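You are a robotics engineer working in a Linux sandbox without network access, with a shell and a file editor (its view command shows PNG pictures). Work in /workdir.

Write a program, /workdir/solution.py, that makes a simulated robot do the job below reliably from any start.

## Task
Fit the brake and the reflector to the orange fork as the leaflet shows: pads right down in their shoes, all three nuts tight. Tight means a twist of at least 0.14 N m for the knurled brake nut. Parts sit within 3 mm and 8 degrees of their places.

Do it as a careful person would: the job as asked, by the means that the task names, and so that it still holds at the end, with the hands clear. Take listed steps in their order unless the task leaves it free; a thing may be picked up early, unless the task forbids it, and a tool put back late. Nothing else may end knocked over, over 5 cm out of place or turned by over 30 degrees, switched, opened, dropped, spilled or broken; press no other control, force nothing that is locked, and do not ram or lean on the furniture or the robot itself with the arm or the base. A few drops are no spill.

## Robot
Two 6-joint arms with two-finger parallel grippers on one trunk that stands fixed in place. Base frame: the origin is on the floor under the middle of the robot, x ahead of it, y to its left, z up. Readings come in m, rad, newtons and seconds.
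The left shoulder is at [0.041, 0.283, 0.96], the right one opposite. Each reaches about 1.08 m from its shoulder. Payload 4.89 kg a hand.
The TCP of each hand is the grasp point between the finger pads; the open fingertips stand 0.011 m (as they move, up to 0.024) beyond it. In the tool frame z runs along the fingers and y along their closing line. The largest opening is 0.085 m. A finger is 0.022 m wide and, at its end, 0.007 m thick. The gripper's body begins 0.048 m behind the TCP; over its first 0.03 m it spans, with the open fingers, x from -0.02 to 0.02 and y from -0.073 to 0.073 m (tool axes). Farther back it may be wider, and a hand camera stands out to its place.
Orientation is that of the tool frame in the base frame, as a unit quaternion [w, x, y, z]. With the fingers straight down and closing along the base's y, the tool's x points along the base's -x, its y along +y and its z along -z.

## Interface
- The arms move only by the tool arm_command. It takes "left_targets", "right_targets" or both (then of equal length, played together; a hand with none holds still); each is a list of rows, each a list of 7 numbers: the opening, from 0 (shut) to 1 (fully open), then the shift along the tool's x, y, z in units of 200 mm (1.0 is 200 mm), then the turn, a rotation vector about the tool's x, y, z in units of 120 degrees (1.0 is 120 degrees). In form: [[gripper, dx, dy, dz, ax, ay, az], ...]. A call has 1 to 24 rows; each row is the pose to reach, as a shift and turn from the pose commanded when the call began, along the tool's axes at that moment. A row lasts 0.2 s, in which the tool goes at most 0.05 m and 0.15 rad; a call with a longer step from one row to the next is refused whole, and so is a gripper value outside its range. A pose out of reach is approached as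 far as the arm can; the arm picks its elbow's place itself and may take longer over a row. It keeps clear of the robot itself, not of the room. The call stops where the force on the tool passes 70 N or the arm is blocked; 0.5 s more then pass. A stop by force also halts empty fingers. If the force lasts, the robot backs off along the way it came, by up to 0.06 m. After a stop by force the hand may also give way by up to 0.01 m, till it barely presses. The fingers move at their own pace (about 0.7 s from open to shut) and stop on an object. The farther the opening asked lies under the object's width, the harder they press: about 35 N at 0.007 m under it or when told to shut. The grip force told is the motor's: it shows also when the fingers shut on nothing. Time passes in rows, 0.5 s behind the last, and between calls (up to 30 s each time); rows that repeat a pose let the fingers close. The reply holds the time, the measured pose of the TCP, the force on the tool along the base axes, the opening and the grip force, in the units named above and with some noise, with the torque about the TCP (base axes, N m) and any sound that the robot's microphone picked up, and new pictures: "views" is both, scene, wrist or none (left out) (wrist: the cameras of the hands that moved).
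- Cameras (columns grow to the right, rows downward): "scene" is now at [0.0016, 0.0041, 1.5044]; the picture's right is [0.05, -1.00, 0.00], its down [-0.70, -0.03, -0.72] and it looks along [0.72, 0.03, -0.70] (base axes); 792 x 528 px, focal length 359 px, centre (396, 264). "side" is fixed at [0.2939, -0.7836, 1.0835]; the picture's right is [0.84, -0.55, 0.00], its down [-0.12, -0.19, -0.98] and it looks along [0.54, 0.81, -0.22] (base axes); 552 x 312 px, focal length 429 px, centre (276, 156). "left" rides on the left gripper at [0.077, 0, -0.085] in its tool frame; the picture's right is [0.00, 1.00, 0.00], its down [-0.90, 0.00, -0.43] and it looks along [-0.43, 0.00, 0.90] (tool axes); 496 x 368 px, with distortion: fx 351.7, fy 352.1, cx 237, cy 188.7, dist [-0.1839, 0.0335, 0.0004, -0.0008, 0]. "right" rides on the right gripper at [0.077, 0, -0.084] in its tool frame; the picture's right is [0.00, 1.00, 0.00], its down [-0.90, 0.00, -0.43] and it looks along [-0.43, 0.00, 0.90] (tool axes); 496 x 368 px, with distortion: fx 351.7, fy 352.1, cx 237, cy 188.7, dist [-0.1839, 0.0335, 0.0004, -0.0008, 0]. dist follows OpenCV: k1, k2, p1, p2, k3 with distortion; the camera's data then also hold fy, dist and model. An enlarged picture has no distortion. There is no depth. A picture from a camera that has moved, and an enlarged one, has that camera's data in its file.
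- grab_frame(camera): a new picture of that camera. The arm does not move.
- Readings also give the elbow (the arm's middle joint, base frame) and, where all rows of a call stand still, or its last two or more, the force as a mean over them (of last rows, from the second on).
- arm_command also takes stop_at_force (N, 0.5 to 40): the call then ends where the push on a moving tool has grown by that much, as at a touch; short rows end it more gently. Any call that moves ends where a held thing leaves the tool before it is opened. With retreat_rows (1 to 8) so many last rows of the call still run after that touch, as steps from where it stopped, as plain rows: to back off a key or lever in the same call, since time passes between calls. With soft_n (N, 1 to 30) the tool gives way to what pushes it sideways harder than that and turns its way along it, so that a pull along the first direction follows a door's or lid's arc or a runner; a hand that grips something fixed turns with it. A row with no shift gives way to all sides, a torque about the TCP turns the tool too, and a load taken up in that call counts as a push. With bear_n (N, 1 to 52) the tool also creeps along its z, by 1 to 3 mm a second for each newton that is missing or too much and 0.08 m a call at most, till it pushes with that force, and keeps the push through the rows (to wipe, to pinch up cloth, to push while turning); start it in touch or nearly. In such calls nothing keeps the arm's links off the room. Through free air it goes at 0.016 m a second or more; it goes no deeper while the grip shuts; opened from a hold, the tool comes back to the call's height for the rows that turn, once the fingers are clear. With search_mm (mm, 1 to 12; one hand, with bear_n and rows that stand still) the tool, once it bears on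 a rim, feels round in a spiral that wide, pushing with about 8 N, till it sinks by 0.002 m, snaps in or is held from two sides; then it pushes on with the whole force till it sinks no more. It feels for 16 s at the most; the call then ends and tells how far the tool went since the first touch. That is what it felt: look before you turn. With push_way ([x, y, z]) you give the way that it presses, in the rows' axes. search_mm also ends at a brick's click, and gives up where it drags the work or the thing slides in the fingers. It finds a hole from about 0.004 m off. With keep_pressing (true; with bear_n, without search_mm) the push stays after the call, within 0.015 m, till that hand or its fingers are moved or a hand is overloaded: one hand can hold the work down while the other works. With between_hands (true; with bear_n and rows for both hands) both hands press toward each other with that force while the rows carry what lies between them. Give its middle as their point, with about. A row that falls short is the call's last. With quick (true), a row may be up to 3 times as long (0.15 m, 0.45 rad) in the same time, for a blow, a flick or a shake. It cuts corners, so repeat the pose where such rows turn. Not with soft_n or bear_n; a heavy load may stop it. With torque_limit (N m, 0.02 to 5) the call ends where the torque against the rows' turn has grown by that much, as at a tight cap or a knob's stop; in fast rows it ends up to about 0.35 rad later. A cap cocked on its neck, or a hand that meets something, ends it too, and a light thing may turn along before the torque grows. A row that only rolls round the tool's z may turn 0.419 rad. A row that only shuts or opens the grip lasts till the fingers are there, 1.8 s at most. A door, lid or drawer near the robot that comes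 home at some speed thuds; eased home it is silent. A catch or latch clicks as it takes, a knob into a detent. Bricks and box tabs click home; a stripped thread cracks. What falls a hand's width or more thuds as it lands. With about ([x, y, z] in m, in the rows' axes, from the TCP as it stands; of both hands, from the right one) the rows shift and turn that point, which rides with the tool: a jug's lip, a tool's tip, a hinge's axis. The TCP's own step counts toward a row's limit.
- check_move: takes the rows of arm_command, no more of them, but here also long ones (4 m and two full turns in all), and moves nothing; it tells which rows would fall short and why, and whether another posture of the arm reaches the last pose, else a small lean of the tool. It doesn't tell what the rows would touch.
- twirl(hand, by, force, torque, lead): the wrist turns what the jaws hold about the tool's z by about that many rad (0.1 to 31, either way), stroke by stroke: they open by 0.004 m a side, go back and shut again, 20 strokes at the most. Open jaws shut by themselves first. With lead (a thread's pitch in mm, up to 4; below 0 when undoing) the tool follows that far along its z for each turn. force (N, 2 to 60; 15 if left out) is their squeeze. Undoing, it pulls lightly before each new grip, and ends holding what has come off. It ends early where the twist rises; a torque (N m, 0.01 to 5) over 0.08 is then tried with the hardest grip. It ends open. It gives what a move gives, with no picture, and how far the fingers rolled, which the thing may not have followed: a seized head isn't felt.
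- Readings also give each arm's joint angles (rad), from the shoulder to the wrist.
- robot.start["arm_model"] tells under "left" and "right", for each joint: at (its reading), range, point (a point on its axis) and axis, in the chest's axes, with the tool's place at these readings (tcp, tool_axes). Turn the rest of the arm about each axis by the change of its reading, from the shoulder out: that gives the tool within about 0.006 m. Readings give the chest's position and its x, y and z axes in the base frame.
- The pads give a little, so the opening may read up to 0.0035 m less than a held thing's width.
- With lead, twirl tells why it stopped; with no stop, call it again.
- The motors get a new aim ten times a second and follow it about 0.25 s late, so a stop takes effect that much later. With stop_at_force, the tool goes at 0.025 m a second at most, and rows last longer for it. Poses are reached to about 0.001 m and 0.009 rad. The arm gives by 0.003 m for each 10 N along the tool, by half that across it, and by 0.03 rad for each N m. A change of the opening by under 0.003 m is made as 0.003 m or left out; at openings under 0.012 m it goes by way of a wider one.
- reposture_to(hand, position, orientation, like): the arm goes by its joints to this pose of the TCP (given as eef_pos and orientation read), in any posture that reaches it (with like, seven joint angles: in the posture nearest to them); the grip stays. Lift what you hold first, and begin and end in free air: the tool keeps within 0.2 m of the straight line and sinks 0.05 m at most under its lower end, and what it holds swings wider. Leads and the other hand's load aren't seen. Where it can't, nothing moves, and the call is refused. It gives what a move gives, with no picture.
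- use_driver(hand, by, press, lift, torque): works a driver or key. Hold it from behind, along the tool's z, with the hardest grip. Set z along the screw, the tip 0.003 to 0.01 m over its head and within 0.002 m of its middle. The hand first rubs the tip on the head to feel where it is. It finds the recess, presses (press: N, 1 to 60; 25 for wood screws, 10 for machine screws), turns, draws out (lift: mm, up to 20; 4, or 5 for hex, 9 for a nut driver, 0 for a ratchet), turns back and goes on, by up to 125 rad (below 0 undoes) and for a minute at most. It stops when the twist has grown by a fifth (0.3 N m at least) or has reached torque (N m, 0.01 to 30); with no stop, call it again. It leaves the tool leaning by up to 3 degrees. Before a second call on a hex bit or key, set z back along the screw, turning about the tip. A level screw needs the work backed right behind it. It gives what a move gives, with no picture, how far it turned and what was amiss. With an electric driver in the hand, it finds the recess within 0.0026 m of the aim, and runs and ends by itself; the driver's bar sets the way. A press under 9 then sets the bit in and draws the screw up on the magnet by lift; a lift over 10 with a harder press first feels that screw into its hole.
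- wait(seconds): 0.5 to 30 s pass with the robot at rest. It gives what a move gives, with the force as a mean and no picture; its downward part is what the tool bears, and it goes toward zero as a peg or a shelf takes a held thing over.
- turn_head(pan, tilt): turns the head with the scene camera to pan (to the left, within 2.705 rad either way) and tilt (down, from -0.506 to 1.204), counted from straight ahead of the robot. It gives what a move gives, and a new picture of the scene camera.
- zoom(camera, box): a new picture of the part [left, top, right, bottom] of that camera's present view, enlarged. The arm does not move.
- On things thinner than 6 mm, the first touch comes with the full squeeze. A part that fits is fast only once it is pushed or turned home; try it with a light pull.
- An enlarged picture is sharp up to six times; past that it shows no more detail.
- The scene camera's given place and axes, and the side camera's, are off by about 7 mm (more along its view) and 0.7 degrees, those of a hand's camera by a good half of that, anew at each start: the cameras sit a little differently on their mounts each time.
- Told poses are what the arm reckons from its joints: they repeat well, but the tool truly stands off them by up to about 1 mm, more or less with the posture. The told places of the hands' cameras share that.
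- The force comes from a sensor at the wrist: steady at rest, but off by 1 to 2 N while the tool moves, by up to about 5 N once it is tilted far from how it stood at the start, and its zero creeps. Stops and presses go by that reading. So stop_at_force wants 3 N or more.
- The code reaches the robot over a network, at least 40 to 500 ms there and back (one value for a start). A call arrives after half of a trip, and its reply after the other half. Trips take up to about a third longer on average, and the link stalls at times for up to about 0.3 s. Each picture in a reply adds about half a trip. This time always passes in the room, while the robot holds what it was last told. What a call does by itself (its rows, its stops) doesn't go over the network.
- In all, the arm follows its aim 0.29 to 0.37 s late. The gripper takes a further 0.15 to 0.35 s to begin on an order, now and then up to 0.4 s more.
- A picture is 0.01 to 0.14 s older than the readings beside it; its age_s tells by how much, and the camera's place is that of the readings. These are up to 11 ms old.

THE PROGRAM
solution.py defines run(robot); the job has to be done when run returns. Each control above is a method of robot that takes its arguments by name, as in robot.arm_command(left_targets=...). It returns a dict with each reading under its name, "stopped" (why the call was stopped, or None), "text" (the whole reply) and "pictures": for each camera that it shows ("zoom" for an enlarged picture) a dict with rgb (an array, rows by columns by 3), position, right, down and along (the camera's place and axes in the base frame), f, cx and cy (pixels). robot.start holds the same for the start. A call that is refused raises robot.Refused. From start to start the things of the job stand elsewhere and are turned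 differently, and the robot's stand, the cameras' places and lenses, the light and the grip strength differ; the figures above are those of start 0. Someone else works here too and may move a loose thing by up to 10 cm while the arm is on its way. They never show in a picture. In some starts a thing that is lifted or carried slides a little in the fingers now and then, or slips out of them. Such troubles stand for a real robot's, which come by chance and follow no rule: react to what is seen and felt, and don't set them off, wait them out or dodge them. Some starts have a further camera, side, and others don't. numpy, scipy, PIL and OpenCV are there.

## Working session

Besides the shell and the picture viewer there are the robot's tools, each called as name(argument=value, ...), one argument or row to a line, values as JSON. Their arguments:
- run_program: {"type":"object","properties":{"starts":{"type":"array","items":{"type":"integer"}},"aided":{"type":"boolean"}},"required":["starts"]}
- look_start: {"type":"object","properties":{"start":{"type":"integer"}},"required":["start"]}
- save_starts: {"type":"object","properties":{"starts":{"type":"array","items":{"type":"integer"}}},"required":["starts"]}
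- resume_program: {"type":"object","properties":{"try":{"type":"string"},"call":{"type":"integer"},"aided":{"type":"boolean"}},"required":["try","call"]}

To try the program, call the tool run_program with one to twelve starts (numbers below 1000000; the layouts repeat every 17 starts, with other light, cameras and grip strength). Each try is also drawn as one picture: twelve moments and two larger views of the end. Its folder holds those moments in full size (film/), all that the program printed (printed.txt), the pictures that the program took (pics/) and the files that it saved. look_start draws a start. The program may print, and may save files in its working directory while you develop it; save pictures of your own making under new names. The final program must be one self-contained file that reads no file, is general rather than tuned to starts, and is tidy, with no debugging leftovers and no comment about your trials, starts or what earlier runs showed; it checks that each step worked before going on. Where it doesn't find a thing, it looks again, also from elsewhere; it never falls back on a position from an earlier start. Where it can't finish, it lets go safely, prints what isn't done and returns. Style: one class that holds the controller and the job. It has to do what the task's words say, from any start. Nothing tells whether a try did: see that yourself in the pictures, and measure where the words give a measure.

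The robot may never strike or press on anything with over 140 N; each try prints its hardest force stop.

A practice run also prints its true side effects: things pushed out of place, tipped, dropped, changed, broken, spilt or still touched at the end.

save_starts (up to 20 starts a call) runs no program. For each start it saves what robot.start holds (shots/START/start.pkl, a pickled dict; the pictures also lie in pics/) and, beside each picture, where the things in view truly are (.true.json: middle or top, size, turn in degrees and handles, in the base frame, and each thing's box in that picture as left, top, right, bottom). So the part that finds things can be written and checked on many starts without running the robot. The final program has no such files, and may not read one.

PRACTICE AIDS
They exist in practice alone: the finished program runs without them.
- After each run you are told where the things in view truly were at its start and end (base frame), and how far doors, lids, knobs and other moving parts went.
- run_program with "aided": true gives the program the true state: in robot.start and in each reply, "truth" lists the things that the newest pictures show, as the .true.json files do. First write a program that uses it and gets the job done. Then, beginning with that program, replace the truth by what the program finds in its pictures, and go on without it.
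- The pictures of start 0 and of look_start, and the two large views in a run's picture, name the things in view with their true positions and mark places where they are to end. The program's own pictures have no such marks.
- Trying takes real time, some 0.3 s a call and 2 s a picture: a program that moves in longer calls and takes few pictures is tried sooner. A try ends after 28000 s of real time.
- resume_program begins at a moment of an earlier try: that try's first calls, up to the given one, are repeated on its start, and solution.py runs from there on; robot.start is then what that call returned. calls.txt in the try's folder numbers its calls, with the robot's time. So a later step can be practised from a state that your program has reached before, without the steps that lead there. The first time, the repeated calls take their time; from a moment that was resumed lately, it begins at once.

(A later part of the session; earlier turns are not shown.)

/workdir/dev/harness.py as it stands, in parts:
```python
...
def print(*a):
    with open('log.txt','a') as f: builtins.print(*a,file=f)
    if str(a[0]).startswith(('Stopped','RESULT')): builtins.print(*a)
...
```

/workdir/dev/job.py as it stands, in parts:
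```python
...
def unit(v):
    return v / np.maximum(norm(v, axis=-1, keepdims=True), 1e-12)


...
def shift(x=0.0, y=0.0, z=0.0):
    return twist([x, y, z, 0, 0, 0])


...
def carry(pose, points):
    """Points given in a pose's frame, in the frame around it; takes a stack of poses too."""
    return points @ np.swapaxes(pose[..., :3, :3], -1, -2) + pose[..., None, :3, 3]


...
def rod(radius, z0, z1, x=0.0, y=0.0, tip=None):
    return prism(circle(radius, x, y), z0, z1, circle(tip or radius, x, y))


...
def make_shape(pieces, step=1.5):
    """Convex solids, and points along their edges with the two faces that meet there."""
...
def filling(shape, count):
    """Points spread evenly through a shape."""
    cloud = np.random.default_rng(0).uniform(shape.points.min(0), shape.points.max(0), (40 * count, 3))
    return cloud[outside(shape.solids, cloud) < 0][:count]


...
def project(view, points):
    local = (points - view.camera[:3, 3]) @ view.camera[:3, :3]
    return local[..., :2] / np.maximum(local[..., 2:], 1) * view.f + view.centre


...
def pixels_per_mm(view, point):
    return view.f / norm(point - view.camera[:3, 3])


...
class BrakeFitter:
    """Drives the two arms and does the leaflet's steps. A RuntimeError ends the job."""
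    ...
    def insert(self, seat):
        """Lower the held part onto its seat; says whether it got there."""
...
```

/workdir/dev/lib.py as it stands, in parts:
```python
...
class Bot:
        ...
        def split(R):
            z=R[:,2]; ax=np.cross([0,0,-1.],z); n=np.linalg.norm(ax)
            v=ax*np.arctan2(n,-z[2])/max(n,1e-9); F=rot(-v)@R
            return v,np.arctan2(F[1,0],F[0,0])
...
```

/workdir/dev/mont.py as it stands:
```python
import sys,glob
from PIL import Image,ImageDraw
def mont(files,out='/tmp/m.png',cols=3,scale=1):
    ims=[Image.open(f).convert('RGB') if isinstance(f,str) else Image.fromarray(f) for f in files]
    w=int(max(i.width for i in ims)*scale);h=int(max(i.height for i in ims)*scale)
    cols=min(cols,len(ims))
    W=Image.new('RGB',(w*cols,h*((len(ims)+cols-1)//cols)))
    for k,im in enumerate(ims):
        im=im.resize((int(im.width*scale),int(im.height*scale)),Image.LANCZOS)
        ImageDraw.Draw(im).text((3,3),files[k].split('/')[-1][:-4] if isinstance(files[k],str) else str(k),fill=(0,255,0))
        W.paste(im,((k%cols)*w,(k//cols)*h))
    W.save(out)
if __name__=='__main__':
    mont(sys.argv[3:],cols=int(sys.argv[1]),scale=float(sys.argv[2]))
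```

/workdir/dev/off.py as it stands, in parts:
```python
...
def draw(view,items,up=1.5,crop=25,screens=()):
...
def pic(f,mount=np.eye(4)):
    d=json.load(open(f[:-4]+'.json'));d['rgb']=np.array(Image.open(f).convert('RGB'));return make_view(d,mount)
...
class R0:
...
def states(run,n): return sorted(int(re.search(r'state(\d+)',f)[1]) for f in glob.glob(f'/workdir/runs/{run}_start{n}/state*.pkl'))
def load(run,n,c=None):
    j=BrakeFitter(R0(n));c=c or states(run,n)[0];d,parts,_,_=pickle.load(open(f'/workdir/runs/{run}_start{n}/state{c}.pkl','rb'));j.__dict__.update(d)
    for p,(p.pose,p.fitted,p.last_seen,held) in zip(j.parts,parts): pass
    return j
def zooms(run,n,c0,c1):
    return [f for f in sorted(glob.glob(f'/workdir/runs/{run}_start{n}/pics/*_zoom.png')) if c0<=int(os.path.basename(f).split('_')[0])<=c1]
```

```bash
cd /workdir/dev && cat > /tmp/a.py <<'E'
import sys; sys.path.insert(0,'/workdir/dev')
from off import *
from scipy.spatial import ConvexHull
j=BrakeFitter(R0(0))
for p in (*j.arms,j.pads[0],j.reflector):
    P=np.vstack([np.vstack(x) for x in p.pieces]);H=ConvexHull(P);c=filling(p.shape,3000).mean(0)
    D=unit(np.random.default_rng(0).normal(size=(400,3)));Q=P[H.vertices]-c
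    for it in range(1500):
        k=(D@Q.T).argmax(1);g=Q[k]-D*(Q[k]*D).sum(1)[:,None];D=unit(D-unit(g)*(.02 if it<1000 else .003))
    out=[]
    for d in D:
        for o in out:
            if o[0]@d>.99: o[1]+=1;break
        else: out.append([d,1])
    print(p.name,c,[(round(np.degrees(np.arctan2(-d[1],-d[2]))),round(np.degrees(np.arcsin(d[0]))),n) for d,n in sorted(out,key=lambda o:-o[1])[:7]])
E
python3 /tmp/a.py; cd ../runs/024_start7; ls f*take.jpg | tr '\n' ' '; python3 ../../dev/mont.py 4 0.8 $(ls f*take.jpg | sed -n '6p;8p;12p;13p')
```

```text
clamp arm [31.75 -4.61  5.92] [(-54, 3, 161), (180, -2, 134), (90, 0, 105)]
cradle arm [33.31  4.65  5.67] [(55, 4, 150), (-180, 0, 134), (-90, 0, 116)]
pad [ 0.1  -0.28 29.66] [(90, 0, 128), (-90, -74, 102), (-90, 0, 86), (-90, 74, 75), (0, 0, 3), (90, 34, 1), (90, -25, 1)]
reflector [42.38 -0.24  4.54] [(180, 0, 194), (0, 0, 165), (-90, 0, 17), (90, 0, 15), (-100, 90, 9)]
f009_take.jpg f023_take.jpg f033_take.jpg f055_take.jpg f058_take.jpg f068_take.jpg f071_take.jpg f077_take.jpg f083_take.jpg f089_take.jpg f097_take.jpg f103_take.jpg f107_take.jpg f130_take.jpg f137_take.jpg f147_take.jpg f157_take.jpg f167_take.jpg f177_take.jpg 
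```

View /tmp/m.png

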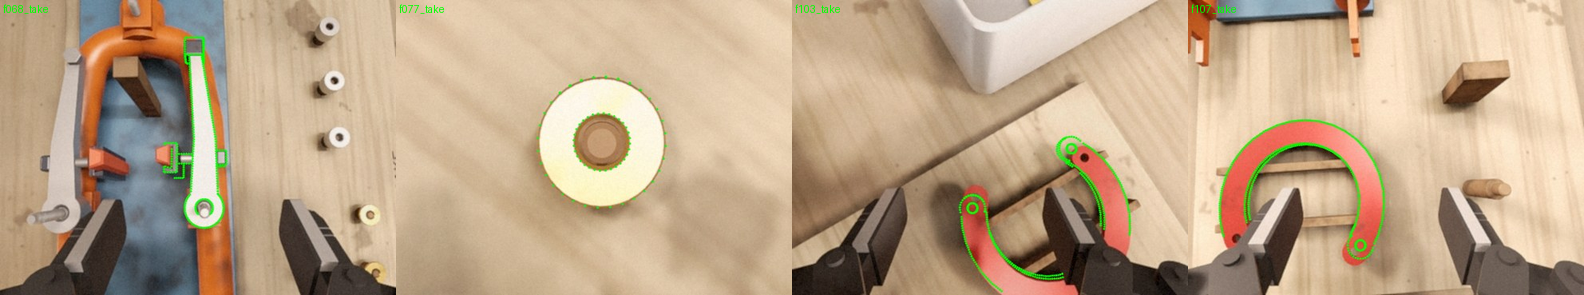

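```bash
cd /workdir/dev && cat > /tmp/a.py <<'E'
import sys; sys.path.insert(0,'/workdir/dev')
from off import *
print(states('024',7))
j=load('024',7,states('024',7)[-1]);best=[]
for f in zooms('024',7,300,1200):
    v=pic(f)
    for nm,x,y in (('w',-17,-185),('s',-17,-130),('n',50,-160)):
        P=carry(j.kit,np.array([[x,y,12.]]));px=project(v,P)
        if ((px>30)&(px<np.array([466,338]))).all():
            r=unit(P[0]-v.camera[:3,3]);best.append((pixels_per_mm(v,P[0])*np.hypot(*r[:2]),nm,f,x,y))
ims=[]
m=make_shape([rod(5,0,12),rod(3.3,12,15),rod(3.3,15,16,tip=2.2)])
for nm in 'wsn':
    for b in sorted([b for b in best if b[1]==nm and (nm!='n' or int(os.path.basename(b[2]).split('_')[0])>600)],reverse=True)[:2]:
        print(b[:3]);v=pic(b[2],j.mount['left']);im=draw(v,[(m,j.kit@shift(b[3],b[4]))],6,90);ims.append(cv2.resize(im,(300,300)))
cv2.imwrite('/tmp/m.png',np.hstack(ims)[...,::-1])
E
python3 /tmp/a.py
```

```text
[71, 108, 142, 188, 225, 250, 275, 300, 512, 680, 811, 842, 977]
(np.float64(2.0648355716080236), 'w', '/workdir/runs/024_start7/pics/330_zoom.png')
(np.float64(0.6162348473551819), 'w', '/workdir/runs/024_start7/pics/558_zoom.png')
(np.float64(2.9813305433708197), 's', '/workdir/runs/024_start7/pics/318_zoom.png')
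(np.float64(2.458517410550981), 's', '/workdir/runs/024_start7/pics/336_zoom.png')
(np.float64(0.7029475148364976), 'n', '/workdir/runs/024_start7/pics/890_zoom.png')
```

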